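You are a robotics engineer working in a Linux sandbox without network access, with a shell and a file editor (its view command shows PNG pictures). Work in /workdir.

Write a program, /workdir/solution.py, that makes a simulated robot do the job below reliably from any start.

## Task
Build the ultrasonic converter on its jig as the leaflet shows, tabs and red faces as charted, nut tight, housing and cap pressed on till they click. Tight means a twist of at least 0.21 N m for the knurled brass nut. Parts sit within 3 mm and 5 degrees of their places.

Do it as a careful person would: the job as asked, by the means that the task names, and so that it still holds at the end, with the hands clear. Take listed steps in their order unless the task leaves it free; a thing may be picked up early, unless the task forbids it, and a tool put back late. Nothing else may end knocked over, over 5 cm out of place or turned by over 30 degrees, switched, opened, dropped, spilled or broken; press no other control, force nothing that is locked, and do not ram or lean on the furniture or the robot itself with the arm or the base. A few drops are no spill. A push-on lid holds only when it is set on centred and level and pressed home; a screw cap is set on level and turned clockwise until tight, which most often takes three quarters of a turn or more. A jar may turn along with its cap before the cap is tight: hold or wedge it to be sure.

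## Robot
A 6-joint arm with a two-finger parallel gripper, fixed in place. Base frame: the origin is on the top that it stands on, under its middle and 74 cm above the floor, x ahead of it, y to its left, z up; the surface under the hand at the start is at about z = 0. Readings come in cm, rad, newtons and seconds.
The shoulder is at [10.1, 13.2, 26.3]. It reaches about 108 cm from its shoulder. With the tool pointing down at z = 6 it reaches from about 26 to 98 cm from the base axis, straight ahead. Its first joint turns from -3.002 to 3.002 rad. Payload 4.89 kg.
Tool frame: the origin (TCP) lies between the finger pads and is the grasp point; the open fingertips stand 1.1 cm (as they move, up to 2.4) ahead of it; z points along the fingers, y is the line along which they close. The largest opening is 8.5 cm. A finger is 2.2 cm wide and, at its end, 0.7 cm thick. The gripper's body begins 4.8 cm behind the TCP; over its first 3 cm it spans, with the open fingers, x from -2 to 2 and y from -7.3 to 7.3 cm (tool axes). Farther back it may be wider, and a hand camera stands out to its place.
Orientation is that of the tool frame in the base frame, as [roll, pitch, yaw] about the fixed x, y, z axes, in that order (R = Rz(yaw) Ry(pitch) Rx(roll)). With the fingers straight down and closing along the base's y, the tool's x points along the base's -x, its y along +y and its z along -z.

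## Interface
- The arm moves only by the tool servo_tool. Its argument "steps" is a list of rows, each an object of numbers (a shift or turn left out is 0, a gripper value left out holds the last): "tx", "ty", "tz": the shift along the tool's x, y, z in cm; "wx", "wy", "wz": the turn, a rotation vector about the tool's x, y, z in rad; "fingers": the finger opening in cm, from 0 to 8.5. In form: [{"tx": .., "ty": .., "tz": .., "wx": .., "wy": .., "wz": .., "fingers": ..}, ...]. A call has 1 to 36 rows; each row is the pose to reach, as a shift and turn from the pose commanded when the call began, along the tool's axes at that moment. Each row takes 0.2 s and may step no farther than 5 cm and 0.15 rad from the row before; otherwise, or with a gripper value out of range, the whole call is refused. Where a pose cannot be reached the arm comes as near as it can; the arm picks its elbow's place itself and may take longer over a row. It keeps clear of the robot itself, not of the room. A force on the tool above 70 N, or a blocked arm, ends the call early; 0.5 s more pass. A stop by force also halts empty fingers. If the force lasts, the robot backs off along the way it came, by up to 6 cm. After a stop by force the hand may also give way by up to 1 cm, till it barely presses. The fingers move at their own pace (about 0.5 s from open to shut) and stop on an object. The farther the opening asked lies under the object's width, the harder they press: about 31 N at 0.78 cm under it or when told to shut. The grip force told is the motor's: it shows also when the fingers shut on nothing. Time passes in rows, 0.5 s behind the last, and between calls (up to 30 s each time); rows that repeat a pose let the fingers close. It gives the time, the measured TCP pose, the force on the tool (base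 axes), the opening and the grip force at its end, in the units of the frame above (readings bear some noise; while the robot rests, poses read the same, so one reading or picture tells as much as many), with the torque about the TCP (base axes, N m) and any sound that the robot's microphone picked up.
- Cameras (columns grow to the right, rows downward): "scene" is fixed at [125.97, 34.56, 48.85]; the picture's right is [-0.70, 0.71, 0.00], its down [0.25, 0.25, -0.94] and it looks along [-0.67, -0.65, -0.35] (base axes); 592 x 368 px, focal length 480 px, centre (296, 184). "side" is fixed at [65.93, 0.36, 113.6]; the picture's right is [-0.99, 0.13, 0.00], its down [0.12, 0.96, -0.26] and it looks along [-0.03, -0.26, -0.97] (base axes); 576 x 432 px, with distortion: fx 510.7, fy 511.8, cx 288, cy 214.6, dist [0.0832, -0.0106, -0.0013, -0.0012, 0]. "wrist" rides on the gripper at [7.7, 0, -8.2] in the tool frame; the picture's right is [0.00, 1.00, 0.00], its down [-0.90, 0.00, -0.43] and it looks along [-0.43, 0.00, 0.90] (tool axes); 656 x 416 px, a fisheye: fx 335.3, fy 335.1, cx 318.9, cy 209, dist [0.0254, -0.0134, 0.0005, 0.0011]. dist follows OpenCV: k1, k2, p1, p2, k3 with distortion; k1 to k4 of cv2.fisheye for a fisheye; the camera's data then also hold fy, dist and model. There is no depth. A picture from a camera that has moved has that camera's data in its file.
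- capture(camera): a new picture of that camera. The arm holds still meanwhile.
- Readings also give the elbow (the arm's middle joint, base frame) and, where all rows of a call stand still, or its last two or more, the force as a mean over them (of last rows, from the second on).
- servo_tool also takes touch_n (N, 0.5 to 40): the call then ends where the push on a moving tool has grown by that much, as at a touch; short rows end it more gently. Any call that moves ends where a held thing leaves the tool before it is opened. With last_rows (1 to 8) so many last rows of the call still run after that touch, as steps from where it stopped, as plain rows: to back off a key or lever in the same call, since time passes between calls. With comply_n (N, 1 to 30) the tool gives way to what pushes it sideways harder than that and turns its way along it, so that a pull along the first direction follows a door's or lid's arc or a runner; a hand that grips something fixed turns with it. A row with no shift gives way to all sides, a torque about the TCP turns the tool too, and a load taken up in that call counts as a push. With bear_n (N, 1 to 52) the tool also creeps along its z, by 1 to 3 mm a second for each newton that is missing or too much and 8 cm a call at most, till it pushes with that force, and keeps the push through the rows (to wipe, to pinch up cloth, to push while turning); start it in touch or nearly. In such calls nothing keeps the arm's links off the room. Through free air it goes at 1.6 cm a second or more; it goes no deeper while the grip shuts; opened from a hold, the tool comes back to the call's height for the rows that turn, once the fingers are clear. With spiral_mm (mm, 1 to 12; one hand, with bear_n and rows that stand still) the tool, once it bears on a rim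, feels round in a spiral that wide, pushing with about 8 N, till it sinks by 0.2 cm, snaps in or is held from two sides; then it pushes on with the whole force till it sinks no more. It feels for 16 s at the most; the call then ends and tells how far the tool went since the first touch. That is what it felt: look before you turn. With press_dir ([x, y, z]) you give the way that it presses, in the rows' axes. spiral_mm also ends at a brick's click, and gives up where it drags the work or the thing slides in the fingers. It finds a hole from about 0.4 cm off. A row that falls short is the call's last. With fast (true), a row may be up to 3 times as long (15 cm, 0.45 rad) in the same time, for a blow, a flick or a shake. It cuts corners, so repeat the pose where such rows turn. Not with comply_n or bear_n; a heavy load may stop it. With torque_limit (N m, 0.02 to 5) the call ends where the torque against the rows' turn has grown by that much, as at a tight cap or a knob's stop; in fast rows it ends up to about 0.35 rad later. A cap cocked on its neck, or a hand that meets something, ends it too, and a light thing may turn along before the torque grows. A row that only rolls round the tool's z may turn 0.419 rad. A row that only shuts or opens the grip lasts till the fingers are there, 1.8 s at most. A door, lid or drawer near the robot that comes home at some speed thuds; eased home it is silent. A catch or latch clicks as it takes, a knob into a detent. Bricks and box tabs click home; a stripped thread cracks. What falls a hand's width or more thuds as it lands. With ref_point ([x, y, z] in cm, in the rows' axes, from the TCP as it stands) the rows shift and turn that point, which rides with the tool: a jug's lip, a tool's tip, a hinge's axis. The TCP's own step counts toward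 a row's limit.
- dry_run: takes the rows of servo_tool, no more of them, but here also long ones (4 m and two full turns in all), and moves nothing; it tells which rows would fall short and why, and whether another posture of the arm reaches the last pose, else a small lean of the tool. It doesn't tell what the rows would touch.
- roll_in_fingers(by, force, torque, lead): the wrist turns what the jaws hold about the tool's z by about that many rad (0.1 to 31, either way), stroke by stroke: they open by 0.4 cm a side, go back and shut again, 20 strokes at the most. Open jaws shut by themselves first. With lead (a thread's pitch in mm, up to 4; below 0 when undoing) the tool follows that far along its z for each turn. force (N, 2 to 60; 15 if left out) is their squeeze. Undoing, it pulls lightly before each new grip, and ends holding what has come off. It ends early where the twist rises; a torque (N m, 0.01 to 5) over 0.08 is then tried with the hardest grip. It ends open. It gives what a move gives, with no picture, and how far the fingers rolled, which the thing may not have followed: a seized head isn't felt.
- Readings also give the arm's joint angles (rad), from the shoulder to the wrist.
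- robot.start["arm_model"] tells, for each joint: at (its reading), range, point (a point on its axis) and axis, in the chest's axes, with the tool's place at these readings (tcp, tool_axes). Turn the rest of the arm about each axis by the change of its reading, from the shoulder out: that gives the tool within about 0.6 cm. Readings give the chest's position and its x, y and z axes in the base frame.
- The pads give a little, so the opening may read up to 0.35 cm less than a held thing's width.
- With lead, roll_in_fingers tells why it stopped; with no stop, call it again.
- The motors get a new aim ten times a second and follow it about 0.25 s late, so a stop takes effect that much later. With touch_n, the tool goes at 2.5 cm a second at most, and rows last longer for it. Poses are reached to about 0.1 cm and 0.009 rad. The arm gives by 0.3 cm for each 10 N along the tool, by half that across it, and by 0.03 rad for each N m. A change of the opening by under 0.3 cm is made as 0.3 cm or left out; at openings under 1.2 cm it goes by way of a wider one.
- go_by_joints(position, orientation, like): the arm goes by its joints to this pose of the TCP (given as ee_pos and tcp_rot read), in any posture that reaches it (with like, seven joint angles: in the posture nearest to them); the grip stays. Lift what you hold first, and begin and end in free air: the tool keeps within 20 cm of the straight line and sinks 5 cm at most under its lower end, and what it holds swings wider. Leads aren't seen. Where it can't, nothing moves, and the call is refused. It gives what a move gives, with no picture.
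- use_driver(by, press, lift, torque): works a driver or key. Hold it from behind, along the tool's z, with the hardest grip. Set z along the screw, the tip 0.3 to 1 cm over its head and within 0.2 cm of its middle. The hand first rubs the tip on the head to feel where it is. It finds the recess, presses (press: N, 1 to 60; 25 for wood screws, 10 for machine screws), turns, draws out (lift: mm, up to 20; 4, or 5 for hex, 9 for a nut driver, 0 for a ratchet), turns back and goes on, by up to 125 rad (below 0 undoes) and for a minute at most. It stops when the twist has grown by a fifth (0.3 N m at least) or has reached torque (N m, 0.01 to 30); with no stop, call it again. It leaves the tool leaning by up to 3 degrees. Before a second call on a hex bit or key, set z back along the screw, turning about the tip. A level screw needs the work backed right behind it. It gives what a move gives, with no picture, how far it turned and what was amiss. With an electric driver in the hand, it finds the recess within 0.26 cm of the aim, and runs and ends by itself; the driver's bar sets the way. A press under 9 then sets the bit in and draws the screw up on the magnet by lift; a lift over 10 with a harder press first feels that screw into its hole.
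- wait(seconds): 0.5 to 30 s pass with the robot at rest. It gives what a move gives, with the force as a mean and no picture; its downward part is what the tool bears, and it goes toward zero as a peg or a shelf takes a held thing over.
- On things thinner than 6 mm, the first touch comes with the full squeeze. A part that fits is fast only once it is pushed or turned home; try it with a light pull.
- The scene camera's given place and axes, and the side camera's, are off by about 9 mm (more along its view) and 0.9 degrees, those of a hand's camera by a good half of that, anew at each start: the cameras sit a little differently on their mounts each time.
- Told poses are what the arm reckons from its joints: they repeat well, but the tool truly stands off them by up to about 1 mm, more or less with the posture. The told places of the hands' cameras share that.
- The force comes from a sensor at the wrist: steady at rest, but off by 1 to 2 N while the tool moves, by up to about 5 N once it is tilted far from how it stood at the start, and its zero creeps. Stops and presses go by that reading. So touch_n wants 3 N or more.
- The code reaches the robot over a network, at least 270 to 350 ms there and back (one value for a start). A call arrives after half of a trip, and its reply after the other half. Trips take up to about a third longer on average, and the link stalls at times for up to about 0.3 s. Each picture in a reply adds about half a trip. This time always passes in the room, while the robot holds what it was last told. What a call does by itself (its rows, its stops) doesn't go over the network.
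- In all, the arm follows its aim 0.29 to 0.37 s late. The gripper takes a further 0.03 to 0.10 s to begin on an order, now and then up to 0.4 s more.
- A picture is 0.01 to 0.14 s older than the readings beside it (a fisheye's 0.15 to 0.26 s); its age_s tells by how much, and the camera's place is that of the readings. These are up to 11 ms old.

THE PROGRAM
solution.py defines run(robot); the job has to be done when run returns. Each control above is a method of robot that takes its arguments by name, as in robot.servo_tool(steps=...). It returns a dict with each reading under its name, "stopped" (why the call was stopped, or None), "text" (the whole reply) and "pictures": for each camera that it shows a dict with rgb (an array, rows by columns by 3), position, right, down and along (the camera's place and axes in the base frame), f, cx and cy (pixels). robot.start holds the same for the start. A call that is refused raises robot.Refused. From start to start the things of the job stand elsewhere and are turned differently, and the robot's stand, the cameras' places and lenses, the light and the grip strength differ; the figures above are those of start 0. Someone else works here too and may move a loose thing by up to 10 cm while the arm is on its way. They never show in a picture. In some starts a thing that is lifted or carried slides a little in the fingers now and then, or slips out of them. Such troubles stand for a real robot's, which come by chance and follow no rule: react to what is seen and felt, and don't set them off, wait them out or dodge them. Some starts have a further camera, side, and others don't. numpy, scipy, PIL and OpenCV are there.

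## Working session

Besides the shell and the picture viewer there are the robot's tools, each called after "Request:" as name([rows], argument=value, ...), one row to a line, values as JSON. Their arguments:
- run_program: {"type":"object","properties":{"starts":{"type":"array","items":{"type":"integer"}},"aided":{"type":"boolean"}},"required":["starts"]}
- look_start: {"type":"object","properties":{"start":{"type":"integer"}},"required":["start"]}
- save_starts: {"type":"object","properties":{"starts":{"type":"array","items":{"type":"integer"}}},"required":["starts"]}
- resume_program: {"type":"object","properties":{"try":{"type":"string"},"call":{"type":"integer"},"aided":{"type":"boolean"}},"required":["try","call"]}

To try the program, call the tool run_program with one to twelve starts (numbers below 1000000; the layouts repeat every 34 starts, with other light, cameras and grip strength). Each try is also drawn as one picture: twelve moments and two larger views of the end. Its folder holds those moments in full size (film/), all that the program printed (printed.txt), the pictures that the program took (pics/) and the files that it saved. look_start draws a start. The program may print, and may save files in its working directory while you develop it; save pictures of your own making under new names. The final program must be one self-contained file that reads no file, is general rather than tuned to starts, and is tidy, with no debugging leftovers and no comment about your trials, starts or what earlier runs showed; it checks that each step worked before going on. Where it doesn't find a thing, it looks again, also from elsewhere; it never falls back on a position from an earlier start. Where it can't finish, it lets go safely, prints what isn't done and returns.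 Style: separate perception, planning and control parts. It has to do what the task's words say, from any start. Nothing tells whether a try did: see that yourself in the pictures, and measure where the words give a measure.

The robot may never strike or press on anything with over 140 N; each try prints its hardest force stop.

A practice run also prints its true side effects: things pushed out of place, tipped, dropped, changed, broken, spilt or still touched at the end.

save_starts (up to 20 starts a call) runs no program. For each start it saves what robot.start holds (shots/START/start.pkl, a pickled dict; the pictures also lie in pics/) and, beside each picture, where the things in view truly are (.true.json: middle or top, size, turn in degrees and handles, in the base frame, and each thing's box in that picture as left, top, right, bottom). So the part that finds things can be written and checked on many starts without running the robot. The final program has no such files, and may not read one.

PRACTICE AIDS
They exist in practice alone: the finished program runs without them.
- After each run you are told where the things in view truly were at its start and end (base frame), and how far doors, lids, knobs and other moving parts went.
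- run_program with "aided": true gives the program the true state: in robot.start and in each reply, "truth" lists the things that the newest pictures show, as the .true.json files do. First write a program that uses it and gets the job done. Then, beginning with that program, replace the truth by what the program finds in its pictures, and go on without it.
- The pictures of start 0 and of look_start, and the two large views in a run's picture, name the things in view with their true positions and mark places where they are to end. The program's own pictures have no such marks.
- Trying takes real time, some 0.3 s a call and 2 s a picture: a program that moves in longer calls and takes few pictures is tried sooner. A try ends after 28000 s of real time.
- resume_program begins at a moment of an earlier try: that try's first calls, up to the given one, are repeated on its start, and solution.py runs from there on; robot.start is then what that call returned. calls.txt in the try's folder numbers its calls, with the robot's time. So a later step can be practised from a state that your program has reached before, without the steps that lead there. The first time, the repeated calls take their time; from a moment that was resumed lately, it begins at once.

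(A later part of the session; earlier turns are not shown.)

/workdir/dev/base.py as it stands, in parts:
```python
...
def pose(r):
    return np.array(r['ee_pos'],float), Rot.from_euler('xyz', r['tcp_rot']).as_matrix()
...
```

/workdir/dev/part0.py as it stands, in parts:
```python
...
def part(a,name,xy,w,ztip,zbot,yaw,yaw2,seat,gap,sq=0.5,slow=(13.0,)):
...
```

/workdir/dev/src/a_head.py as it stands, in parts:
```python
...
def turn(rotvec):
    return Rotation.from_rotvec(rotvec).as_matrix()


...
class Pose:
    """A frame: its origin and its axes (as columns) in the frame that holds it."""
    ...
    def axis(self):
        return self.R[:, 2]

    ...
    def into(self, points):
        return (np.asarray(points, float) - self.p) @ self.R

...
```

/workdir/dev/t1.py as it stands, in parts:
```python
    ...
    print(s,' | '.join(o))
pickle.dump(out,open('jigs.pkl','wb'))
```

```bash
cd /workdir; cat dev/fit0.py; cat dev/cam0.py; cat dev/base.py; cat dev/part0.py
```

```text
from cam0 import *
def circle(c,r,n=48,a0=0,a1=2*np.pi):
    a=np.linspace(a0,a1,n,endpoint=False); u=np.stack([np.cos(a),np.sin(a),0*a],1)
    return np.array(c)+r*u, np.stack([-u[:,1],u[:,0],0*a],1)
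def seg(a,b,n=12):
    a=np.array(a,float); b=np.array(b,float); t=(np.arange(n)+.5)/n
    return a+t[:,None]*(b-a), np.tile((b-a)/np.linalg.norm(b-a),(n,1))
def sil(r,z0,z1,cam,n=10):
    d=np.hypot(cam[0],cam[1]); b=np.arctan2(cam[1],cam[0]); g=np.arccos(min(r/d,1))
    return [seg([r*np.cos(b+s*g),r*np.sin(b+s*g),z0],[r*np.cos(b+s*g),r*np.sin(b+s*g),z1],n) for s in (1,-1)]
def hidden(P,cam,cyls,boxes):
    t=np.geomspace(0.05,14,60); d=cam-P; d/=np.linalg.norm(d,axis=1)[:,None]
    Q=P[:,None]+d[:,None]*t[None,:,None]; r=np.hypot(Q[...,0],Q[...,1]); h=np.zeros(len(P),bool)
    for R,z0,z1 in cyls: h|=((r<R-0.01)&(Q[...,2]>z0+.005)&(Q[...,2]<z1-.005)).any(1)
    for hx,hy,z0,z1 in boxes: h|=((abs(Q[...,0])<hx-.01)&(abs(Q[...,1])<hy-.01)&(Q[...,2]>z0+.005)&(Q[...,2]<z1-.005)).any(1)
    return h
def finger_mask(uv):
    du=np.abs(uv[:,0]-319); 
    return (uv[:,1]>255)&(du>95)&(du<(uv[:,1]-255)*1.3+175)
def find(v,uv,nrm,rad,minc=4):
    s=np.arange(-rad-1.5,rad+1.51,0.25); tg=np.stack([-nrm[:,1],nrm[:,0]],1)
    prof=0
    for o in (-1,0,1):
        q=(uv[:,None]+nrm[:,None]*s[None,:,None]+o*tg[:,None]).astype(np.float32)
        prof=prof+cv2.remap(v.img,q[...,0],q[...,1],cv2.INTER_CUBIC)/3
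    g=np.linalg.norm(prof[:,4:]-prof[:,:-4],axis=2); s=s[2:-2]
    g=cv2.GaussianBlur(g,(0,0),1.5,sigmaY=0.01)
    pk=np.zeros_like(g); pk[:,1:-1]=np.where((g[:,1:-1]>=g[:,2:])&(g[:,1:-1]>g[:,:-2]),g[:,1:-1],0)
    k=np.clip(np.argmax(pk*np.exp(-.5*(s/rad)**2),1),1,len(s)-2); i=np.arange(len(uv))
    a,b,c=g[i,k-1],g[i,k],g[i,k+1]
    off=s[k]+0.25*np.clip(0.5*(a-c)/(a-2*b+c-1e-9),-1,1)
    return off,pk[i,k]
def fit(views,model,th,free,m,mfree,rads=(8,5,3,2,1.5,1.5),verbose=True):
    th=dict(th); m=np.array(m,float)
    def pack(): return np.r_[[th[k] for k in free],m if mfree else []]
    def unpack(x):
        t=dict(th); t.update(zip(free,x)); return t,(x[len(free):] if mfree else m)
    for rad in rads:
        obs=[]
        for v in views:
            v.set(m); P,T,ok,lab=model(th,v,True); uv=v.proj(P); t=v.proj(P+0.01*T)-uv; t/=np.linalg.norm(t,axis=1)[:,None]+1e-12; n=np.stack([-t[:,1],t[:,0]],1)
            ok=ok&(uv[:,0]>6)&(uv[:,0]<v.rgb.shape[1]-6)&(uv[:,1]>6)&(uv[:,1]<v.rgb.shape[0]-6)
            if getattr(v,'mask',True) and v.model=='fisheye': ok&=~finger_mask(uv)
            off,g=find(v,uv,n,rad); ok&=g>6
            obs.append((ok,(uv+n*off[:,None])[ok],n[ok],np.minimum(g[ok]/30,1),lab[ok]))
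        def res(x):
            t,mm=unpack(x); o=[]
            for v,(ok,q,n,w,_) in zip(views,obs):
                v.set(mm); o.append(((v.proj(model(t,v,False)[0][ok])-q)*n).sum(1))
            return np.concatenate(o)
        W=np.concatenate([o[3] for o in obs]); x=pack()
        for it in range(3):
            r=res(x); Jm=np.stack([(res(x+1e-4*e)-r)/1e-4 for e in np.eye(len(x))],1)
            dx=np.zeros(len(x))
            for _ in range(5):
                w=W/(1+((r+Jm@dx)/(rad/4))**2); dx=-np.linalg.solve((Jm*w[:,None]).T@Jm+1e-2*np.eye(len(x)),Jm.T@(w*r))
            x=x+dx
        r=res(x); th,m=unpack(x)
    labs=np.concatenate([o[4] for o in obs])
    if verbose:
        print('med',np.median(abs(r)),len(r),'m',m,{k:round(float(th[k]),3) for k in free})
        print({str(l):(round(float(np.median(abs(r[labs==l]))),2),round(float(np.median(r[labs==l])),2)) for l in np.unique(labs)})
    return th,m
def draw(v,model,th,sc=2):
    im=cv2.resize(v.rgb,None,fx=sc,fy=sc,interpolation=cv2.INTER_CUBIC); P,T,ok,_=model(th,v,True)
    for u in v.proj(P[ok]): cv2.circle(im,tuple(np.round(((u+.5)*sc-.5)*16).astype(int)),12,(255,255,0),-1,cv2.LINE_AA,4)
    return im
def assemble(parts,th,v,cyls,boxes,vis):
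    R=Rot.from_rotvec([0,0,th.get('yaw',0)]).as_matrix(); o=np.array([th['x'],th['y'],th.get('z',0)]); cam=(v.pos-o)@R
    parts=parts(cam); P=np.vstack([p[1][0] for p in parts]); T=np.vstack([p[1][1] for p in parts])
    lab=np.concatenate([[p[0]]*len(p[1][0]) for p in parts]) if vis else None
    return o+P@R.T,T@R.T,(~hidden(P,cam,cyls,boxes) if vis else None),lab
def jig(t,v,vis):
    def parts(cam):
        o=[]
        for s in (1,-1):
            o+=[('lab_side',seg([s*t['l0'],k*t['lw'],t['zp']],[s*t['l1'],k*t['lw'],t['zp']])) for k in (1,-1)]
            o+=[('lab_end',seg([s*t['l1'],-t['lw'],t['zp']],[s*t['l1'],t['lw'],t['zp']],8))]
            o+=[('pl_x',seg([s*t['px'],-t['py'],t['zp']],[s*t['px'],t['py'],t['zp']])),('pl_y',seg([-t['px'],s*t['py'],t['zp']],[t['px'],s*t['py'],t['zp']],20))]
            o+=[('blk',seg([s*t['b'],-t['b'],t['zb']],[s*t['b'],t['b'],t['zb']])),('blk',seg([-t['b'],s*t['b'],t['zb']],[t['b'],s*t['b'],t['zb']]))]
        for i in '123': o.append(('c'+i,circle([0,0,t['z'+i]],t['r'+i])))
        o.append(('top',circle([0,0,t['zt']],t['rt'],24)))
        o+=[('bolt',s) for s in sil(t['rb'],t['z3']+.5,t['z3']+5,cam,16)]
        o+=[('thr',s) for s in sil(t['rb2'],t['zt']-2,t['zt']-.3,cam,8)]
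        return o
    return assemble(parts,t,v,[(t['r1'],t['zb'],t['z1']),(t['r2'],t['z1'],t['z2']),(t['r3'],t['z2'],t['z3']),(t['rt'],t['z3'],t['zt'])],[(t['b'],t['b'],0,t['zb'])],vis)
import numpy as np, cv2, pickle
from scipy.spatial.transform import Rotation as Rot
from scipy.ndimage import map_coordinates
np.set_printoptions(precision=3,suppress=True,linewidth=200)
class V:
    def __init__(s,p,m=np.zeros(6)):
        s.p=p; s.rgb=p['rgb']; s.pos0=np.array(p['position'],float)
        A=np.array([p['right'],p['down'],p['along']],float); u,_,vt=np.linalg.svd(A); s.R0=u@vt
        s.f=np.array([p['f'],p.get('fy',p['f'])]); s.c=np.array([p['cx'],p['cy']]); s.model=p.get('model'); s.k=p.get('dist')
        s.set(m); s.img=s.rgb.astype(np.float32)
    def set(s,m):
        s.pos=s.pos0+s.R0.T@m[:3]; s.R=Rot.from_rotvec(m[3:]).as_matrix()@s.R0
    def proj(s,P):
        X=(np.asarray(P,float)-s.pos)@s.R.T
        if s.model=='fisheye':
            r=np.hypot(X[...,0],X[...,1])+1e-9; th=np.arctan2(r,X[...,2]); t2=th*th; k=s.k
            d=th*(1+t2*(k[0]+t2*(k[1]+t2*(k[2]+t2*k[3]))))
            xy=X[...,:2]*(d/r)[...,None]
        else:
            xy=X[...,:2]/X[...,2:]
            if s.model=='radial':
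                k=s.k; x,y=xy[...,0],xy[...,1]; r2=x*x+y*y; g=1+r2*(k[0]+r2*(k[1]+r2*k[4]))
                xy=np.stack([x*g+2*k[2]*x*y+k[3]*(r2+2*x*x),y*g+k[2]*(r2+2*y*y)+2*k[3]*x*y],-1)
        return xy*s.f+s.c
    def ray(s,uv):
        xy=(np.asarray(uv,float)-s.c)/s.f
        if s.model=='fisheye':
            d=np.linalg.norm(xy,axis=-1)+1e-9; th=d.copy(); k=s.k
            for _ in range(8):
                t2=th*th; th=d/(1+t2*(k[0]+t2*(k[1]+t2*(k[2]+t2*k[3]))))
            X=np.concatenate([xy*(np.sin(th)/d)[...,None],np.cos(th)[...,None]],-1)
        else:
            if s.model=='radial':
                xy=cv2.undistortPoints(xy.reshape(-1,1,2),np.eye(3),np.array(s.k)).reshape(xy.shape)
            X=np.concatenate([xy,np.ones_like(xy[...,:1])],-1)
        return X@s.R
    def plane(s,uv,z):
        d=s.ray(uv); return s.pos+d*((z-s.pos[2])/d[...,2])[...,None]
    def grid(s,o,ex,ey,nx,ny):
        P=np.array(o)+np.arange(nx)[None,:,None]*np.array(ex)+np.arange(ny)[:,None,None]*np.array(ey)
        uv=s.proj(P).astype(np.float32)
        return cv2.remap(s.rgb,uv[...,0],uv[...,1],cv2.INTER_CUBIC)
def save(p,im): cv2.imwrite(p,cv2.cvtColor(im,cv2.COLOR_RGB2BGR))
import numpy as np, pickle, json, os, sys
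from scipy.spatial.transform import Rotation as Rot
np.set_printoptions(precision=3,suppress=True,linewidth=200)
def pose(r):
    return np.array(r['ee_pos'],float), Rot.from_euler('xyz', r['tcp_rot']).as_matrix()
def down(yaw):
    c,s=np.cos(yaw),np.sin(yaw)
    return np.array([[c,s,0],[s,-c,0],[0,0,-1.]])
def rv(v): return Rot.from_rotvec(v).as_matrix()
class A:
    def __init__(s,robot):
        s.r=robot; s.last=robot.start; s.log=[]; s.p,s.R=pose(s.last)
    def move(s,p,R=None,fingers=None,step=4,hold=1,quiet=False,**kw):
        R=s.R if R is None else R; p=np.array(p,float)
        p0,R0=s.p,s.R
        d=R0.T@(p-p0); w=Rot.from_matrix(R0.T@R).as_rotvec()
        n=int(max(1,np.ceil(np.linalg.norm(d)/step),np.ceil(np.linalg.norm(w)/0.13)))
        rows=[]
        for i in list(range(1,n+1))+[n]*hold:
            f=i/n
            row=dict(zip(['tx','ty','tz','wx','wy','wz'],map(float,np.r_[d*f,w*f])))
            if fingers is not None: row['fingers']=fingers
            rows.append(row)
        s.last=r=s.r.servo_tool(steps=rows,**kw)
        pm,Rm=pose(r)
        if not quiet: print('move',p,'err',pm-p,Rot.from_matrix(Rm@R.T).as_rotvec(),'F',r['contact_force'],'T',r['wrist_torque'],'w',r['grip_width'],r['grip_force'],r['stopped'],r['time_s'])
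        s.p,s.R=(pm,Rm) if r['stopped'] else (p,R)
        return r
    def cap(s,c='wrist',tag=''):
        r=s.r.capture(camera=c); r=dict(r); r['state']=s.last; r['tag']=tag; s.log.append(r); return r
def tip(w): return float(np.interp(w,[0,1.35,2.55,3.8,5.12,6,8.5],[2.4,2.43,2.38,2.27,2.07,1.9,1.1]))
def fine(a,p,R=None,**k):
    p=np.array(p,float); a.move(p+[0,0,0.3],R,quiet=True,**k)
    e=pose(a.last)[0]-a.p; e[2]=0
    a.move(p-e,R,quiet=True); print('  fine',pose(a.last)[0]-p)
def tr(a,name):
    r=a.cap(tag=name); c=pose(a.last)[0]
    for t in r.get('truth',[]):
        if np.hypot(t['centre'][0]-c[0],t['centre'][1]-c[1])<3: print('   T',name,t['name'],t['centre'],t['yaw'],t['tilt'],t['foot_top_z'],t['size'])
J=np.array([51.06,-27.56])
def part(a,name,xy,w,ztip,zbot,yaw,yaw2,seat,gap,sq=0.5,slow=(13.0,)):
    print('==',name)
    R=down(np.radians(yaw)); z=ztip+tip(w)
    a.move([*xy,18],R,fingers=w+1.4,quiet=True)
    a.move([*xy,7.5],R,quiet=True); a.cap(tag=name+'_look')
    fine(a,[*xy,z],R)
    a.move(a.p,fingers=w-sq,hold=3)
    off=pose(a.last)[0][2]-zbot
    a.move([*xy,z+2],R,step=0.7); a.cap(tag=name+'_held')
    a.move([*xy,18],R,quiet=True)
    R=down(np.radians(yaw2))
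    a.move([*J,18],R,quiet=True)
    fine(a,[*J,13.4+off],R); a.cap(tag=name+'_above')
    zz=seat+gap+off
    for zs in slow:
        if a.p[2]>zs+off+0.45: a.move([*a.p[:2],zs+off+0.4],R,step=0.5,touch_n=4)
        r=a.move([*a.p[:2],zs+off-0.5],R,step=0.1,touch_n=4)
        print('   bottom at',pose(r)[0][2]-off,pose(r)[0][:2]-J)
    r=a.move([*a.p[:2],zz],R,step=0.4,touch_n=4)
    print('   bottom at',pose(r)[0][2]-off,pose(r)[0][:2]-J,r['text'].count('sound'))
    a.cap(tag=name+'_in')
    a.move(a.p,fingers=w+1.2,hold=3)
    a.move([*a.p[:2],16],R,quiet=True); a.cap(tag=name+'_done')
    a.move([*a.p[:2],18],R,quiet=True)
```

```bash
cd /workdir; cat solution.py | tail -40; ls shots/0 shots/0/pics; python -c "
import json
t=json.load(open([ 'shots/0/pics/'+f for f in __import__('os').listdir('shots/0/pics') if 'side.true' in f][0]))
for x in (t if isinstance(t,list) else t.get('things',t)): print(x)
"; cat dev/mont.py dev/tags.py dev/pr.sh
```

```text
    a.move([*J,18],R,quiet=True)
    fine(a,[*J,13.4+off],R); a.cap(tag=name+'_above')
    zz=seat+gap+off
    for zs in slow:
        if a.p[2]>zs+off+0.45: a.move([*a.p[:2],zs+off+0.4],R,step=0.5,touch_n=4)
        r=a.move([*a.p[:2],zs+off-0.5],R,step=0.1,touch_n=4)
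        print('   bottom at',pose(r)[0][2]-off,pose(r)[0][:2]-J)
    r=a.move([*a.p[:2],zz],R,step=0.4,touch_n=4)
    print('   bottom at',pose(r)[0][2]-off,pose(r)[0][:2]-J,r['text'].count('sound'))
    a.cap(tag=name+'_in')
    a.move(a.p,fingers=w+1.2,hold=3)
    a.move([*a.p[:2],16],R,quiet=True); a.cap(tag=name+'_done')
    a.move([*a.p[:2],18],R,quiet=True)
def fetch(a,name,xy,w,h,tilt,dest):
    az=np.arctan2(xy[1],xy[0]-6)
    R=down(az+np.pi)@rv([0,-tilt,0]); print(R[:,2])
    low=0.25+1.1*np.sin(tilt)
    tipc=np.array([*xy,0.])+R[:,2]*0; g=np.array([*xy,h/2]); d=(h/2-low)/np.cos(tilt)
    p=g+R[:,2]*(d-tip(w))
    R=R@rv([0,0,np.pi])
    a.move([75,-20,20],down(az+0.0),quiet=True)
    a.move(p-R[:,2]*8,R,fingers=w+2); print(a.last['joint angles']); a.cap(tag=name+'_far')
    a.move(p,R,step=2);  print(a.last['joint angles']); a.move(a.p,fingers=w-.6,hold=3)
    a.move(p+[-2,1,5],R,step=2); a.cap(tag=name+'_farheld')
    q=p-[*xy,0]+[*dest,0]
    a.move(q+[0,0,5],R,quiet=True); a.move(q+[0,0,0.5],R,quiet=True); a.move(q-[0,0,.3],R,step=.1,touch_n=3)
    a.move(a.p,fingers=w+2,hold=3); a.move(a.p+[0,0,12],quiet=True); tr(a,name+'_staged')
def run(robot):
    a=A(robot)
    try:
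        part(a,'e3',(23.83,-19.68),3.8,1.7,2.0,22,0,7.5,0.45,slow=(8.9,))
        part(a,'r3',(77.77,-35.12),3.8,2.05,2.0,16,0,7.6,0.05,slow=(8.9,))
        part(a,'e4',(24.6,-25.65),3.8,1.7,2.0,-1,0,8.25,0.45,slow=())
        part(a,'r4',(74.83,-40.34),3.8,2.05,2.0,16,0,8.3,0.05,slow=())
        fetch(a,'mass',(95.15,-24.7),3.8,2.2,0.35,(70,-15))
        part(a,'mass',(70,-15),3.8,0.5,0,0,0,9.0,0.0)
        part(a,'washer',(67.24,-29.31),2.4,1.75,2.0,16,0,11.2,0.3)
        fetch(a,'nut',(96.05,-36),2.8,1.2,0.5,(70,-15))
    finally:
        pickle.dump(a.log,open('log.pkl','wb'))
shots/0:
pics
start.pkl

shots/0/pics:
000_scene.json
000_scene.png
000_scene.true.json
000_side.json
000_side.png
000_side.true.json
000_wrist.json
000_wrist.png
000_wrist.true.json
{'name': 'white insulating sleeve', 'centre': [64.3, -34.5, 3.5], 'size': [1.4, 1.4, 2.9], 'yaw': 151.0, 'tilt': 0, 'foot_top_z': [2.0, 4.9], 'box': [273, 190, 279, 200]}
{'name': 'copper electrode', 'centre': [33.6, -18.4, 2.6], 'size': [4.3, 3.8, 1.2], 'yaw': -5.0, 'tilt': 0, 'foot_top_z': [2.0, 3.2], 'box': [412, 241, 432, 258]}
{'name': 'piezo ring', 'centre': [77.7, -35.1, 2.3], 'size': [3.8, 3.8, 0.6], 'yaw': 151.0, 'tilt': 0, 'foot_top_z': [2.0, 2.7], 'box': [208, 193, 225, 210]}
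{'name': 'copper electrode', 'centre': [33.8, -24.5, 2.6], 'size': [4.3, 3.8, 1.2], 'yaw': -161.0, 'tilt': 0, 'foot_top_z': [2.0, 3.2], 'box': [407, 216, 427, 232]}
{'name': 'piezo ring', 'centre': [74.8, -40.3, 2.3], 'size': [3.8, 3.8, 0.6], 'yaw': 151.0, 'tilt': 180, 'foot_top_z': [2.0, 2.7], 'box': [219, 170, 236, 186]}
{'name': 'copper electrode', 'centre': [24.0, -19.5, 2.6], 'size': [4.3, 3.8, 1.2], 'yaw': 22.0, 'tilt': 0, 'foot_top_z': [2.0, 3.2], 'box': [455, 231, 475, 247]}
{'name': 'piezo ring', 'centre': [69.5, -37.4, 2.3], 'size': [3.8, 3.8, 0.6], 'yaw': 151.0, 'tilt': 0, 'foot_top_z': [2.0, 2.7], 'box': [244, 179, 260, 196]}
{'name': 'copper electrode', 'centre': [24.3, -25.6, 2.6], 'size': [4.3, 3.8, 1.2], 'yaw': 179.0, 'tilt': 0, 'foot_top_z': [2.0, 3.2], 'box': [448, 206, 469, 222]}
{'name': 'piezo ring', 'centre': [72.4, -32.2, 2.3], 'size': [3.8, 3.8, 0.6], 'yaw': 151.0, 'tilt': 180, 'foot_top_z': [2.0, 2.7], 'box': [233, 203, 250, 219]}
{'name': 'steel back mass', 'centre': [95.1, -24.7, 1.1], 'size': [3.8, 3.8, 2.2], 'yaw': 48.0, 'tilt': 0, 'foot_top_z': [0.0, 2.2], 'box': [133, 247, 153, 266]}
{'name': 'thick washer', 'centre': [67.2, -29.3, 2.1], 'size': [2.4, 2.4, 0.2], 'yaw': 151.0, 'tilt': 0, 'foot_top_z': [2.0, 2.3], 'box': [261, 215, 271, 226]}
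{'name': 'knurled brass nut', 'centre': [96.0, -36.0, 0.6], 'size': [2.8, 2.8, 1.2], 'yaw': -17.0, 'tilt': 0, 'foot_top_z': [0.0, 1.2], 'box': [130, 203, 144, 215]}
{'name': 'black converter housing', 'centre': [35.6, -37.4, 2.9], 'size': [5.7, 5.7, 10.3], 'yaw': -55.0, 'tilt': 90, 'foot_top_z': [0.0, 5.7], 'box': [379, 149, 425, 194]}
{'name': 'red dust cap', 'centre': [50.0, -8.4, 0.8], 'size': [1.8, 1.8, 1.6], 'yaw': 18.0, 'tilt': 0, 'foot_top_z': [0.0, 1.6], 'box': [351, 301, 360, 310]}
{'name': 'electrode board', 'centre': [28.9, -22.0, 1.2], 'size': [18.4, 12.4, 2.3], 'yaw': -173.0, 'tilt': 0, 'foot_top_z': [0.0, 2.3], 'box': [391, 198, 488, 270]}
import sys
from PIL import Image, ImageDraw
def mont(files,out,cols=2,scale=1.0,crop=None):
    ims=[]
    for f in files:
        im=Image.open(f).convert('RGB')
        if crop: im=im.crop(crop)
        if scale!=1: im=im.resize((int(im.width*scale),int(im.height*scale)),Image.LANCZOS)
        ImageDraw.Draw(im).text((3,3),f.split('/')[-1] if 'runs' not in f else f.split('/')[-3]+'/'+f.split('/')[-1],fill='yellow'); ims.append(im)
    w=max(i.width for i in ims); h=max(i.height for i in ims)
    W=Image.new('RGB',(w*cols,h*((len(ims)+cols-1)//cols)))
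    for k,im in enumerate(ims): W.paste(im,((k%cols)*w,(k//cols)*h))
    W.save(out)
if __name__=='__main__':
    import argparse
    ap=argparse.ArgumentParser(); ap.add_argument('files',nargs='+'); ap.add_argument('-o',default='/workdir/v/a.png'); ap.add_argument('-c',type=int,default=2); ap.add_argument('-s',type=float,default=1); ap.add_argument('--crop')
    a=ap.parse_args(); mont(a.files,a.o,a.c,a.s,tuple(map(int,a.crop.split(','))) if a.crop else None)
import pickle,sys,numpy as np,cv2
L=pickle.load(open(sys.argv[1]+'/log.pkl','rb')); tags=sys.argv[4:]
x0,y0,x1,y1=map(int,sys.argv[2].split(',')); cols,sc=sys.argv[3].split(','); cols=int(cols); sc=float(sc)
ims=[]
for r in L:
    if r['tag'] in tags or not tags:
        im=list(r['pictures'].values())[0]['rgb'][y0:y1,x0:x1]; im=cv2.resize(im,None,fx=sc,fy=sc,interpolation=cv2.INTER_CUBIC); cv2.putText(im,r['tag'],(3,14),0,.5,(255,255,0)); ims.append(im)
h=max(i.shape[0] for i in ims); w=max(i.shape[1] for i in ims)
ims=[np.pad(i,((0,h-i.shape[0]),(0,w-i.shape[1]),(0,0))) for i in ims]
while len(ims)%cols: ims.append(ims[0]*0)
cv2.imwrite('/workdir/v/a.png',np.vstack([np.hstack(ims[i:i+cols]) for i in range(0,len(ims),cols)])[...,::-1])
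#!/bin/bash
d=${1:-$(ls -d /workdir/runs/* | tail -1)}; sed 's/  */ /g' $d/printed.txt | cut -c1-${2:-260}
```

View /workdir/start0/pics/000_side.png

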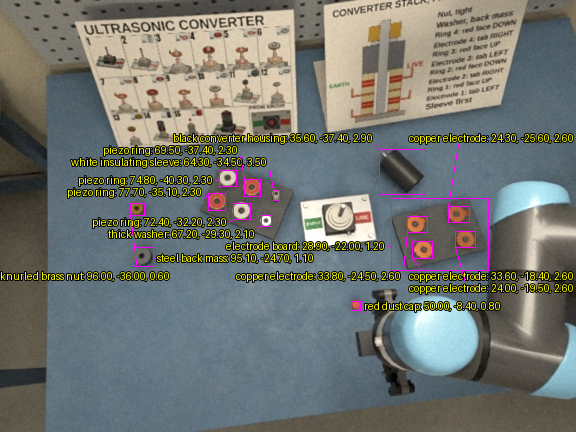

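View /workdir/start0/pics/000_scene.png

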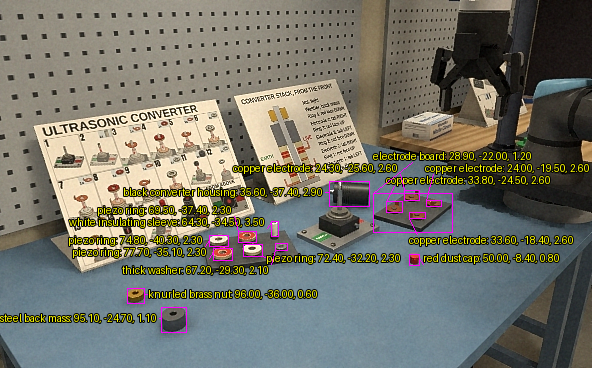

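```bash
cd /workdir; cat > dev/truth0.py <<'EOF'
import json,glob,pickle,numpy as np
def things(s):
    out={}
    for f in sorted(glob.glob(f'/workdir/shots/{s}/pics/*.true.json')):
        t=json.load(open(f)); t=t if isinstance(t,list) else t.get('things',t)
        for x in t: out[(x['name'],tuple(x.get('centre',x.get('top',[0]))))]=x
    return list(out.values())
EOF
cd dev; python - <<'EOF'
from truth0 import *
import matplotlib
EOF
python - <<'EOF'
from truth0 import *
import collections
print(collections.Counter(x['name'] for s in range(34) for x in things(s)))
st=pickle.load(open('/workdir/shots/0/start.pkl','rb')); print(st.keys()); print(st['arm_model']); print(st['text'][:1500])
EOF
```

```text
Counter({'copper electrode': 136, 'piezo ring': 136, 'white insulating sleeve': 34, 'steel back mass': 34, 'thick washer': 34, 'knurled brass nut': 34, 'black converter housing': 34, 'red dust cap': 34, 'electrode board': 13, 'stack chart': 9, 'leaflet': 8, 'ring board': 7})
dict_keys(['stopped', 'text', 'time_s', 'ee_pos', 'tcp_rot', 'contact_force', 'wrist_torque', 'grip_width', 'grip_force', 'joint angles', 'elbow', 'chest position', 'chest axes', 'pictures', 'arm_model'])
{'at': [-0.30072, -0.1035, 0.0, 1.97641, 1.87396, 1.5708, -0.30072], 'range': [[-2.96706, 2.96706], [-1.65806, 1.95477], [0.0, 0.0], [0.03491, 2.86234], [-1.15192, 4.76475], [-2.96706, 2.96706], [-3.05433, 3.05433]], 'point': [[6.0, 0.0, 0.0], [10.09, 13.18, 0.0], [10.09, 13.18, 0.0], [2.01, 1.97, 42.28], [37.76, -9.11, 30.61], [41.52, 3.02, 30.61], [51.08, 0.05, 20.62]], 'axis': [[0.0, 0.0, 1.0], [0.2962, 0.9551, 0.0], [0.0, 0.0, 0.0], [0.2962, 0.9551, 0.0], [-0.2962, -0.9551, 0.0], [-0.9551, 0.2962, -0.0011], [0.001, -0.0003, -1.0]], 'slides': [False, False, False, False, False, False, False],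 'tcp': [51.1, 0.05, 6.42], 'tool_axes': [[-1.0, -0.0001, -0.001], [-0.0001, 1.0, -0.0003], [0.001, -0.0003, -1.0]]}
time_s: 0.0
ee_pos: [51.1, 0.05, 32.74]
tcp_rot: [-3.141, 0.002, 3.142]
contact_force: [0.0, 0.0, 0.0]
wrist_torque: [0.0, 0.0, 0.0]
grip_width: 8.53
grip_force: 0.1
joint angles: [-0.3, -0.103, 0.0, 1.976, 1.874, 1.571, -0.3]
elbow: [1.99, 2.0, 68.59]
chest position: [-0.0, 0.01, 26.3]
chest axes: [[1.0, 0.0, 0.0], [0.0, 1.0, 0.0], [0.0, 0.0, 1.0]]Traceback (most recent call last):
  File "<stdin>", line 2, in <module>
ModuleNotFoundError: No module named 'matplotlib'
```

```bash
cd /workdir/dev; python - <<'EOF'
from truth0 import *
J=pickle.load(open('jigs.pkl','rb'))
for s in range(34):
    sc,p,yaw=J[s]; yaw=np.round(yaw/(np.pi/4))*np.pi/4
    R=np.array([[np.cos(yaw),-np.sin(yaw)],[np.sin(yaw),np.cos(yaw)]])
    f=lambda q: ((np.array(q[:2])-p[:2])@R).round().astype(int).tolist()
    o=f'{s:2d} jig {p[:2].round()} yaw {np.degrees(yaw):4.0f} J1 {f([6,0])}'
    for x in things(s):
        n=x['name']
        k={'steel back mass':'M','knurled brass nut':'N','black converter housing':'H','red dust cap':'C','stack chart':'chart','leaflet':'leaf','thick washer':'W'}.get(n)
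        if k: o+=f" {k}{f(x['centre'])}"+(f"@{(x['yaw']-np.degrees(yaw)+180)%360-180:.0f}" if k in('H','chart','leaf') else '')
    print(o.replace(', ',','))
EOF
cd /workdir; python dev/mont.py $(for s in 1 2 3 4 8 9 17 26 33; do echo shots/$s/pics/000_scene.png; done) -c 3 -s 0.9
```

```text
 0 jig [ 51. -27.] yaw  180 J1 [45,-27] M[-44,-2] W[-16,2] N[-45,9] H[16,11]@125 C[1,-18]
 1 jig [ 28. -38.] yaw  -90 J1 [-38,-22] M[-42,7] W[-18,3] N[-16,-7] H[42,3]@96 C[22,7] leaf[-27,28]@-13
 2 jig [ 28. -47.] yaw  -90 J1 [-47,-22] M[-37,4] W[-14,-2] N[-7,-17] H[41,2]@69 C[39,13]
 3 jig [ 53. -28.] yaw -180 J1 [47,-28] M[-37,9] W[-14,-5] N[-19,14] H[42,7]@-81 C[51,-1]
 4 jig [ 29. -55.] yaw  -90 J1 [-55,-23] M[-20,10] W[-19,-4] N[-44,-1] H[24,-15]@-30 C[10,-11]
 5 jig [ 52. -28.] yaw  180 J1 [46,-28] M[-41,-7] W[-16,-1] N[-41,3] H[21,16]@-17 C[12,5] chart[24,33]@-1
 6 jig [ 27. -48.] yaw  -90 J1 [-48,-21] M[2,-11] W[-19,-6] N[-41,9] H[34,15]@-31 C[19,-18]
 7 jig [15. 54.] yaw   45 J1 [-45,-32] M[-7,15] W[-20,-10] N[4,-10] H[30,-22]@160 C[41,3] leaf[-34,22]@6
 8 jig [ 18. -53.] yaw  -90 J1 [-53,-12] M[-39,17] W[-14,4] N[-29,-19] H[40,-2]@112 C[31,-20]
 9 jig [ 29. -53.] yaw  -90 J1 [-53,-23] M[-45,7] W[-17,-8] N[-32,8] H[45,-1]@-171 C[31,-21] leaf[-22,25]@-9
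10 jig [ 28. -50.] yaw  -90 J1 [-50,-22] M[-27,18] W[-17,-3] N[-37,10] H[24,-23]@-139 C[15,16] leaf[-22,33]@-2
11 jig [56. 20.] yaw -135 J1 [50,-21] M[-8,16] W[-16,5] N[-8,-13] H[44,13]@-27 C[27,-12]
12 jig [ 52. -29.] yaw  180 J1 [46,-29] M[-43,8] W[-14,-15] N[-28,3] H[27,-9]@79 C[39,0] chart[26,28]@4
13 jig [ 27. -44.] yaw  -90 J1 [-44,-21] M[-1,-18] W[-15,-2] N[1,-9] H[11,-15]@-156 C[23,16]
14 jig [ 27. -49.] yaw  -90 J1 [-49,-21] M[-18,16] W[-16,-1] N[-15,-15] H[21,-14]@-155 C[8,12] leaf[-23,30]@-1
15 jig [ 52. -29.] yaw -180 J1 [46,-29] M[-40,-9] W[-20,-7] N[2,-13] H[14,13]@168 C[44,-2]
16 jig [44. 27.] yaw    0 J1 [-38,-27] M[-37,9] W[-20,-11] N[-25,11] H[19,8]@-165 C[8,13] leaf[-29,31]@-6
17 jig [ 27. -44.] yaw  -90 J1 [-44,-21] M[-43,12] W[-18,-3] N[-39,-11] H[8,-12]@-10 C[-1,10] chart[24,29]@-8
18 jig [ 52. -29.] yaw  180 J1 [46,-29] M[-36,5] W[-15,-5] N[-15,10] H[40,4]@142 C[35,-15] chart[26,27]@11
19 jig [ 27. -54.] yaw  -90 J1 [-54,-21] M[-41,12] W[-17,-6] N[-23,15] H[25,10]@-136 C[13,8]
20 jig [ 27. -39.] yaw  -90 J1 [-39,-21] M[-41,12] W[-14,5] N[-38,-1] H[43,7]@98 C[42,-12] leaf[-24,34]@-1
21 jig [ 28. -49.] yaw  -90 J1 [-49,-22] M[-27,5] W[-19,-12] N[-9,-11] H[28,-18]@128 C[3,-19] leaf[-23,29]@-7
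22 jig [55. 17.] yaw -135 J1 [47,-22] M[-9,13] W[-19,0] N[-45,11] H[40,12]@30 C[26,10] chart[21,33]@0
23 jig [ 27. -54.] yaw  -90 J1 [-54,-21] M[-30,9] W[-16,-14] N[-2,16] H[42,5]@-165 C[24,-21]
24 jig [ 23. -54.] yaw  -90 J1 [-54,-17] M[-33,9] W[-15,-11] N[-22,8] H[38,-5]@95 C[34,15]
25 jig [ 51. -27.] yaw  180 J1 [45,-27] M[-41,1] W[-16,-7] N[-27,14] H[22,12]@73 C[39,-4] chart[25,27]@-11
26 jig [ 51. -28.] yaw  180 J1 [45,-28] M[-21,12] W[-17,-7] N[-8,8] H[17,16]@81 C[22,-12]
27 jig [52. -9.] yaw -180 J1 [46,-9] M[-17,12] W[-16,-5] N[-2,-13] H[12,-20]@135 C[36,-18] chart[23,30]@0
28 jig [28. 41.] yaw  -90 J1 [41,-22] M[-35,2] W[-10,-16] N[-41,-2] H[45,7]@-38 C[6,-12] chart[24,28]@1
29 jig [29. 53.] yaw  -90 J1 [53,-23] M[-31,-7] W[-8,-18] N[-17,6] H[49,8]@-17 C[-2,11] chart[27,30]@-3
30 jig [ 53. -27.] yaw  180 J1 [47,-27] M[-34,6] W[-12,-7] N[-42,1] H[41,7]@161 C[15,-17]
31 jig [ 27. -49.] yaw  -90 J1 [-49,-21] M[-29,14] W[-19,0] N[-10,13] H[38,-2]@-119 C[15,16]
32 jig [ 17. -54.] yaw  -90 J1 [-54,-11] M[-14,-9] W[-15,2] N[-47,11] H[33,7]@-155 C[14,8]
33 jig [ 22. -49.] yaw  -90 J1 [-49,-16] M[-10,15] W[-13,-4] N[-36,11] H[47,9]@109 C[47,-4]
```

View /workdir/v/a.png

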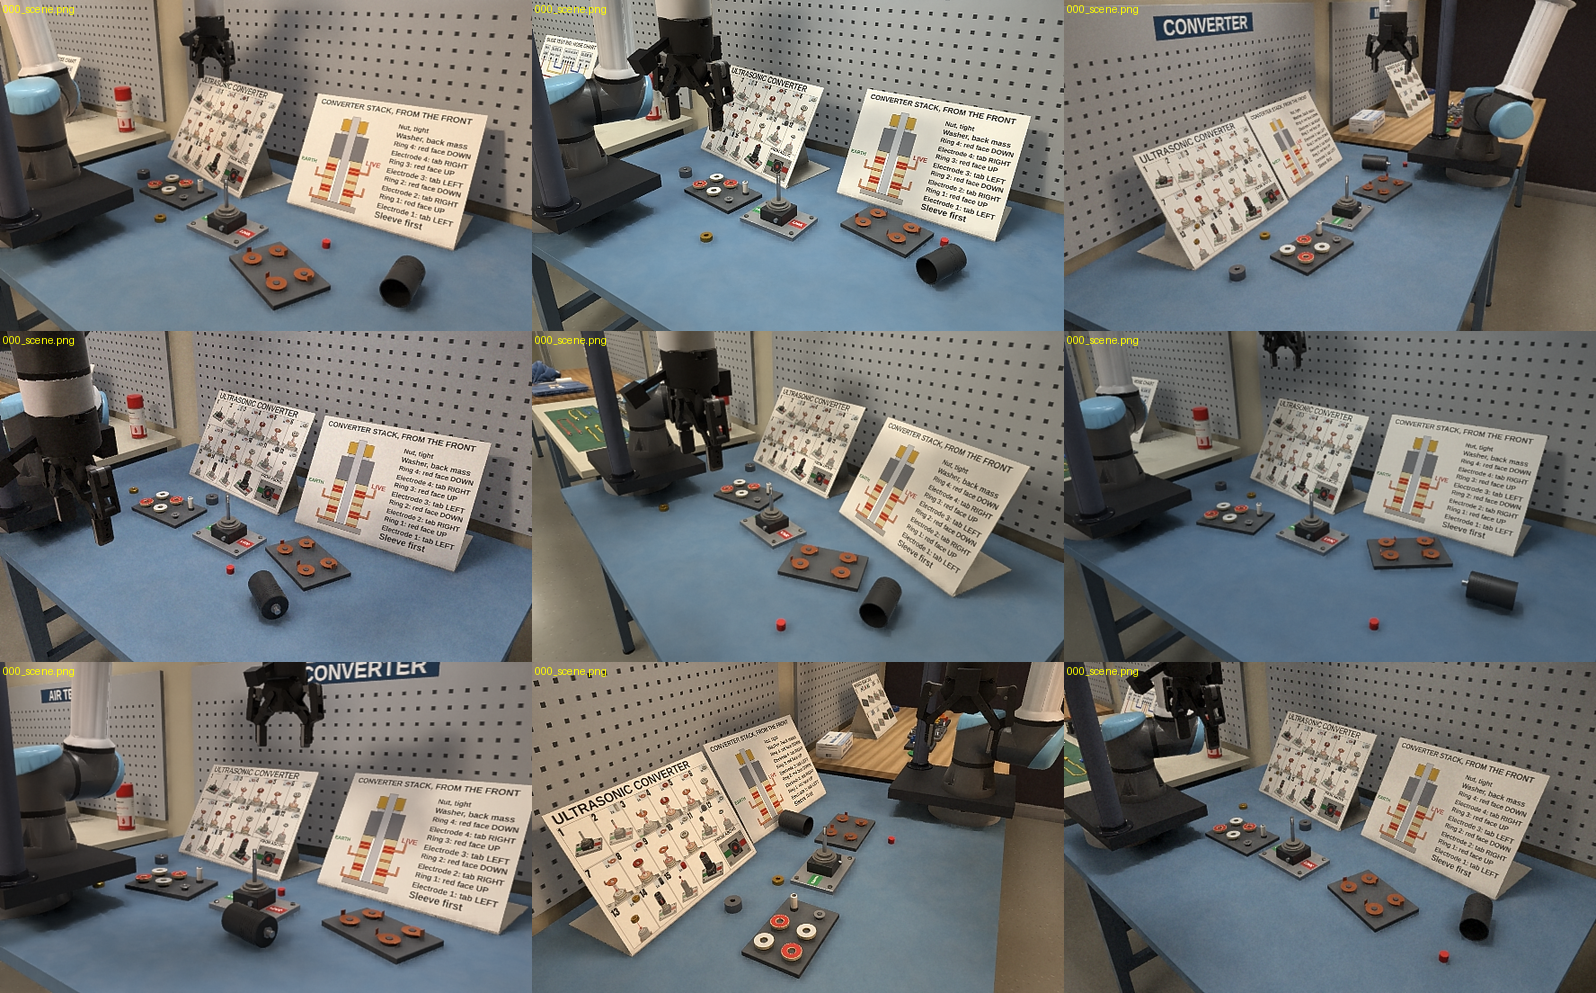

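```bash
cd /workdir; ls runs/004_start0/pics runs/003_start0/pics | head -80; python - <<'EOF'
import pickle
for r in ('003','004','006'):
    L=pickle.load(open(f'/workdir/runs/{r}_start0/log.pkl','rb'))
    print(r,[ (x['tag'],list(x['pictures'])[0][:2],[round(v) for v in x['state']['ee_pos']]) for x in L])
EOF
cat runs/007_start0/printed.txt | tail -20 | cut -c1-300
```

```text
runs/003_start0/pics:
000_scene.json
000_scene.png
000_side.json
000_side.png
000_wrist.json
000_wrist.png
002_wrist.json
002_wrist.png
005_wrist.json
005_wrist.png
007_wrist.json
007_wrist.png
009_wrist.json
009_wrist.png
014_wrist.json
014_wrist.png
017_wrist.json
017_wrist.png
019_wrist.json
019_wrist.png
023_wrist.json
023_wrist.png
025_wrist.json
025_wrist.png
028_wrist.json
028_wrist.png
030_wrist.json
030_wrist.png
035_wrist.json
035_wrist.png

runs/004_start0/pics:
000_scene.json
000_scene.png
000_side.json
000_side.png
000_wrist.json
000_wrist.png
026_wrist.json
026_wrist.png
031_wrist.json
031_wrist.png
036_wrist.json
036_wrist.png
041_wrist.json
041_wrist.png
046_wrist.json
046_wrist.png
051_wrist.json
051_wrist.png
056_wrist.json
056_wrist.png
063_wrist.json
063_wrist.png
065_wrist.json
065_wrist.png
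068_wrist.json
068_wrist.png
071_wrist.json
071_wrist.png
073_wrist.json
073_wrist.png
076_wrist.json
076_wrist.png
079_wrist.json
079_wrist.png
085_wrist.json
085_wrist.png
090_wrist.json
090_wrist.png
095_wrist.json
095_wrist.png
100_wrist.json
100_wrist.png
105_wrist.json
105_wrist.png
108_wrist.json
108_wrist.png
110_wrist.json
move [ 51.11 -27.59  17.4 ] err [-0.06  0.01  5.69] [-0.002  0.002 -0.004] F [0.3, 0.4, 1.1] T [-0.03, 0.05, 0.03] w 5.0 0.1 None 334.1
== washer
  fine [ 0.03  -0.03   5.614]
move [ 67.32  -29.34    4.136] err [-0.05   0.01   5.614] [ 0.002  0.005 -0.002] F [0.7, 0.5, 0.3] T [-0.06, 0.11, 0.0] w 1.88 0.1 None 346.2
move [ 67.24  -29.31    6.136] err [-0.06   0.01   5.624] [ 0.002  0.005 -0.002] F [0.6, 0.8, -0.7] T [-0.12, 0.08, -0.01] w 1.88 0.1 None 347.9
  fine [ 0.05 -0.01  5.67]
move [ 51.09 -27.62  20.25] err [0.01 0.06 5.69] [ 0.004  0.002 -0.004] F [0.9, 0.9, 0.3] T [-0.11, 0.13, 0.0] w 1.88 0.1 None 358.4
   bottom at 18.19 [0.04 0.  ]
move [ 51.09 -27.62  19.25] err [-0.01  0.03  5.72] [ 0.004  0.002 -0.004] F [0.1, 0.7, 0.7] T [-0.08, 0.02, 0.01] w 1.88 0.1 None 360.2
   bottom at 17.22 [ 0.02 -0.03] 0
move [ 51.09 -27.62  19.25] err [-0.01  0.03  5.73] [ 0.004  0.002 -0.004] F [0.0, 0.7, 0.6] T [-0.08, 0.0, 0.0] w 3.6 0.2 None 362.6
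[ 0.445 -0.178 -0.878]
move [ 91.349 -34.121   9.867] err [-0.109 -0.069  5.533] [ 0.003  0.003 -0.003] F [-0.7, 1.5, 0.6] T [-0.16, -0.04, -0.05] w 4.8 0.1 None 370.7
[-0.548, 0.986, 0.0, 1.054, 2.529, 1.492, 2.997]
move [ 94.91  -35.544   2.847] err [-0.15  -0.026  5.563] [ 0.003  0.003 -0.003] F [-0.2, 1.5, 0.5] T [-0.15, 0.01, -0.07] w 4.8 0.0 None 373.1
[-0.541, 1.176, 0.0, 0.862, 2.529, 1.496, 3.004]
move [ 94.91  -35.544   2.847] err [-0.15  -0.036  5.573] [ 0.003  0.003 -0.003] F [-0.5, 1.6, 0.3] T [-0.16, -0.04, -0.08] w 2.2 0.0 None 375.0
move [ 92.91  -34.544   7.847] err [-0.13  -0.056  5.593] [ 0.002  0.001 -0.003] F [0.2, 1.5, 0.0] T [-0.18, 0.04, -0.07] w 2.2 0.1 None 376.7
move [ 68.86  -14.544   2.547] err [ 0.57  -0.796  5.643] [-0.001  0.001  0.014] F [0.6, 1.5, 1.0] T [-0.11, 0.14, -0.08] w 2.2 0.1 None 384.0
move [ 68.86  -14.544   2.547] err [ 0.56  -0.796  5.633] [-0.001  0.001  0.014] F [0.7, 1.4, 0.9] T [-0.12, 0.14, -0.08] w 4.8 0.1 None 386.1Traceback (most recent call last):
  File "<stdin>", line 4, in <module>
KeyError: 'tag'
```

```bash
cd /workdir/dev/src; cat > b_sizes.py <<'EOF'
# ----------------------------------------------------------------------------
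# The things
# ----------------------------------------------------------------------------

# The jig: plate, labels and block as half sizes and height; the round steps of
# the front mass as radius and height.
PLATE = (7.9, 5.4, 1.2)
LABEL = (3.6, 7.6, 1.3)
BLOCK = (3.25, 3.25, 4.17)
STEPS = ((3.0, 4.8), (2.55, 5.2), (1.89, 6.0))
SEAT = STEPS[-1][1]
BOLT_RADIUS, BOLT_TIP_RADIUS, BOLT_TOP = 0.485, 0.39, 13.01

BOARD = (9.2, 6.2, 1.0)     # half length, half width, height
PEG_LEVEL = 2.0             # the parts on a board rest this high
TAB = (2.4, 0.5, 1.2)       # an electrode's tab: reach, half width, height
CONNECTOR = (0.7, 1.3)      # on the housing: radius, length
CARD = (21.0, 26.5, 0.47)   # leaflet and chart: half width, height, lean


@dataclass(frozen=True)
class Kind:
    """A round part.  `grip` is the height of the fingertips over its foot when it is held."""
    name: str
    radius: float
    bore: float
    height: float
    grip: float
    two_way: bool = False


SLEEVE = Kind("sleeve", 0.7, 0.53, 2.9, 1.6, two_way=True)
ELECTRODE = Kind("electrode", 1.9, 0.75, 0.07, -0.3)
RING = Kind("piezo ring", 1.9, 0.75, 0.65, 0.05)
MASS = Kind("back mass", 1.9, 0.55, 2.2, 0.5, two_way=True)
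WASHER = Kind("washer", 1.2, 0.55, 0.25, -0.25, two_way=True)
NUT = Kind("nut", 1.4, 0.5, 1.2, 0.25, two_way=True)
HOUSING = Kind("housing", 2.85, 2.6, 9.0, 5.4)
CAP = Kind("cap", 0.9, 0.0, 1.6, 0.4)


@dataclass
class Box:
    pose: Pose
    half: np.ndarray

    @staticmethod
    def between(frame, low, high):
        low, high = np.array(low, float), np.array(high, float)
        return Box(frame @ Pose((low + high) / 2), (high - low) / 2)

    def distance(self, points):
        return _outside(np.abs(self.pose.into(points)) - self.half)


@dataclass
class Cylinder:
    pose: Pose
    radius: float
    half: float

    @staticmethod
    def between(frame, radius, low, high):
        return Cylinder(frame @ Pose((low + high) / 2 * UP), radius, (high - low) / 2)

    def distance(self, points):
        local = self.pose.into(points)
        return _outside(np.stack([np.hypot(local[..., 0], local[..., 1]) - self.radius,
                                  np.abs(local[..., 2]) - self.half], -1))


def _outside(excess):
    return np.linalg.norm(np.maximum(excess, 0), axis=-1) + np.minimum(excess.max(-1), 0)


@dataclass(eq=False)
class Thing:
    """A part and where it is.  Its frame lies in the middle of its round body; z points to a
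    ring's red face, the housing's connector or the cap's top; x points to an electrode's tab."""
    kind: Kind
    pose: Pose

    @property
    def lying(self):
        return abs(self.pose.axis[2]) < 0.5

    @property
    def foot(self):
        """The height of its lowest point."""
        rise = abs(self.pose.axis[2])
        return self.pose.p[2] - rise * self.kind.height / 2 - np.sqrt(max(1 - rise ** 2, 0)) * self.kind.radius

    def at(self, pose):
        return Thing(self.kind, pose)

    def solids(self):
        half = self.kind.height / 2
        solids = [Cylinder(self.pose, self.kind.radius, half)]
        if self.kind is ELECTRODE:
            solids.append(Box.between(self.pose, (TAB[0] - 0.5, -TAB[1], 0), (TAB[0], TAB[1], TAB[2])))
        if self.kind is HOUSING:
            solids.append(Cylinder.between(self.pose, CONNECTOR[0], half, half + CONNECTOR[1]))
        return solids


def jig_solids(jig):
    solids = [Box.between(jig, (-x, -y, 0), (x, y, z)) for x, y, z in (PLATE, BLOCK)]
    return solids + [Cylinder.between(jig, r, 0, z) for r, z in STEPS + ((BOLT_RADIUS, BOLT_TOP),)]


@dataclass
class Bench:
    """What is known to stand on the bench."""
    jig: Pose = None
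    boards: list = field(default_factory=list)
    cards: list = field(default_factory=list)
    loose: list = field(default_factory=list)
    built: list = field(default_factory=list)

    def solids(self, without=None):
        x, y, z = BOARD
        width, height, lean = CARD
        solids = [] if self.jig is None else jig_solids(self.jig)
        solids += [Box.between(board, (-x, -y, 0), (x, y, z)) for board in self.boards]
        for card in self.cards:
            face = card @ Pose(np.zeros(3), turn([-lean, 0, 0]))
            solids.append(Box.between(face, (-width, 0, 0), (width, 20, height / np.cos(lean))))
        for thing in self.loose + self.built:
            solids += [] if thing is without else thing.solids()
        return solids


def fingertip(opening):
    """How far the fingertips stand ahead of the TCP."""
    return float(np.interp(opening, [0, 1.35, 2.55, 3.8, 5.1, 6.0, 7.3, 8.5],
                           [2.40, 2.43, 2.38, 2.27, 2.07, 1.90, 1.55, 1.10]))


def finger_boxes(opening):
    """Pads, finger backs, links and body of the gripper, as boxes in the tool frame."""
    tip, half = fingertip(opening), opening / 2
    right = [((-1.1, half, tip - 3.8), (1.1, half + 0.7, tip)),
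             ((-0.8, half + 0.6, tip - 3.8), (0.8, half + 1.5, tip - 0.6)),
             ((-1.4, half, tip - 5.6), (1.4, half + 3.0, tip - 3.8)),
             ((-2.0, 0.0, -9.0), (2.0, max(6.4, half + 3.1), -4.8))]
    boxes = [(np.array(low), np.array(high)) for low, high in right]
    flip = np.array([1, -1, 1])
    return boxes + [(np.minimum(a * flip, b * flip), np.maximum(a * flip, b * flip)) for a, b in boxes]


EOF
cd /workdir; python - <<'EOF'
import pickle
for r in ('003','004'):
    L=pickle.load(open(f'/workdir/runs/{r}_start0/log.pkl','rb'))
    print(r,[ (x.get('tag'),list(x['pictures'])[0][:2],[round(v) for v in x['state']['ee_pos']] if 'state' in x else None) for x in L])
EOF
python dev/mont.py shots/2/pics/000_scene.png -c 1 -s 4 --crop 80,0,260,140 -o v/a.png;  python dev/mont.py shots/4/pics/000_scene.png -c 1 -s 3 --crop 0,0,190,230 -o v/b.png; python dev/mont.py v/a.png v/b.png -c 2 -o v/a.png
```

```text
003 [(None, 'wr', None), (None, 'wr', None), (None, 'wr', None), (None, 'wr', None), (None, 'wr', None), (None, 'wr', None), (None, 'wr', None), (None, 'wr', None), (None, 'wr', None), (None, 'wr', None), (None, 'wr', None), (None, 'wr', None)]
004 [('fing8.5', 'wr', [60, -12, 4]), ('fing6.0', 'wr', [60, -12, 4]), ('fing5.0', 'wr', [60, -12, 4]), ('fing3.8', 'wr', [60, -12, 4]), ('fing2.6', 'wr', [60, -12, 4]), ('fing1.4', 'wr', [60, -12, 4]), ('fing0', 'wr', [60, -12, 4]), ('jig', 'wr', [52, -29, 16]), ('jig', 'wr', [51, -29, 16]), ('jig', 'wr', [51, -28, 16]), ('jig', 'wr', [53, -29, 16]), ('jig', 'wr', [53, -28, 16]), ('jig', 'wr', [53, -28, 16]), ('jig', 'wr', [48, -28, 12]), ('jig', 'wr', [52, -24, 12]), ('jig', 'wr', [52, -24, 9]), ('jig', 'wr', [52, -32, 17]), ('jig', 'wr', [56, -28, 12]), ('rings', 'wr', [68, -34, 9]), ('rings', 'wr', [70, -37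, 9]), ('rings', 'wr', [73, -34, 9]), ('stand', 'wr', [35, -20, 22]), ('stand', 'wr', [35, -5, 18]), ('stand', 'wr', [35, 15, 18]), ('stand', 'wr', [35, -5, 18])]
```

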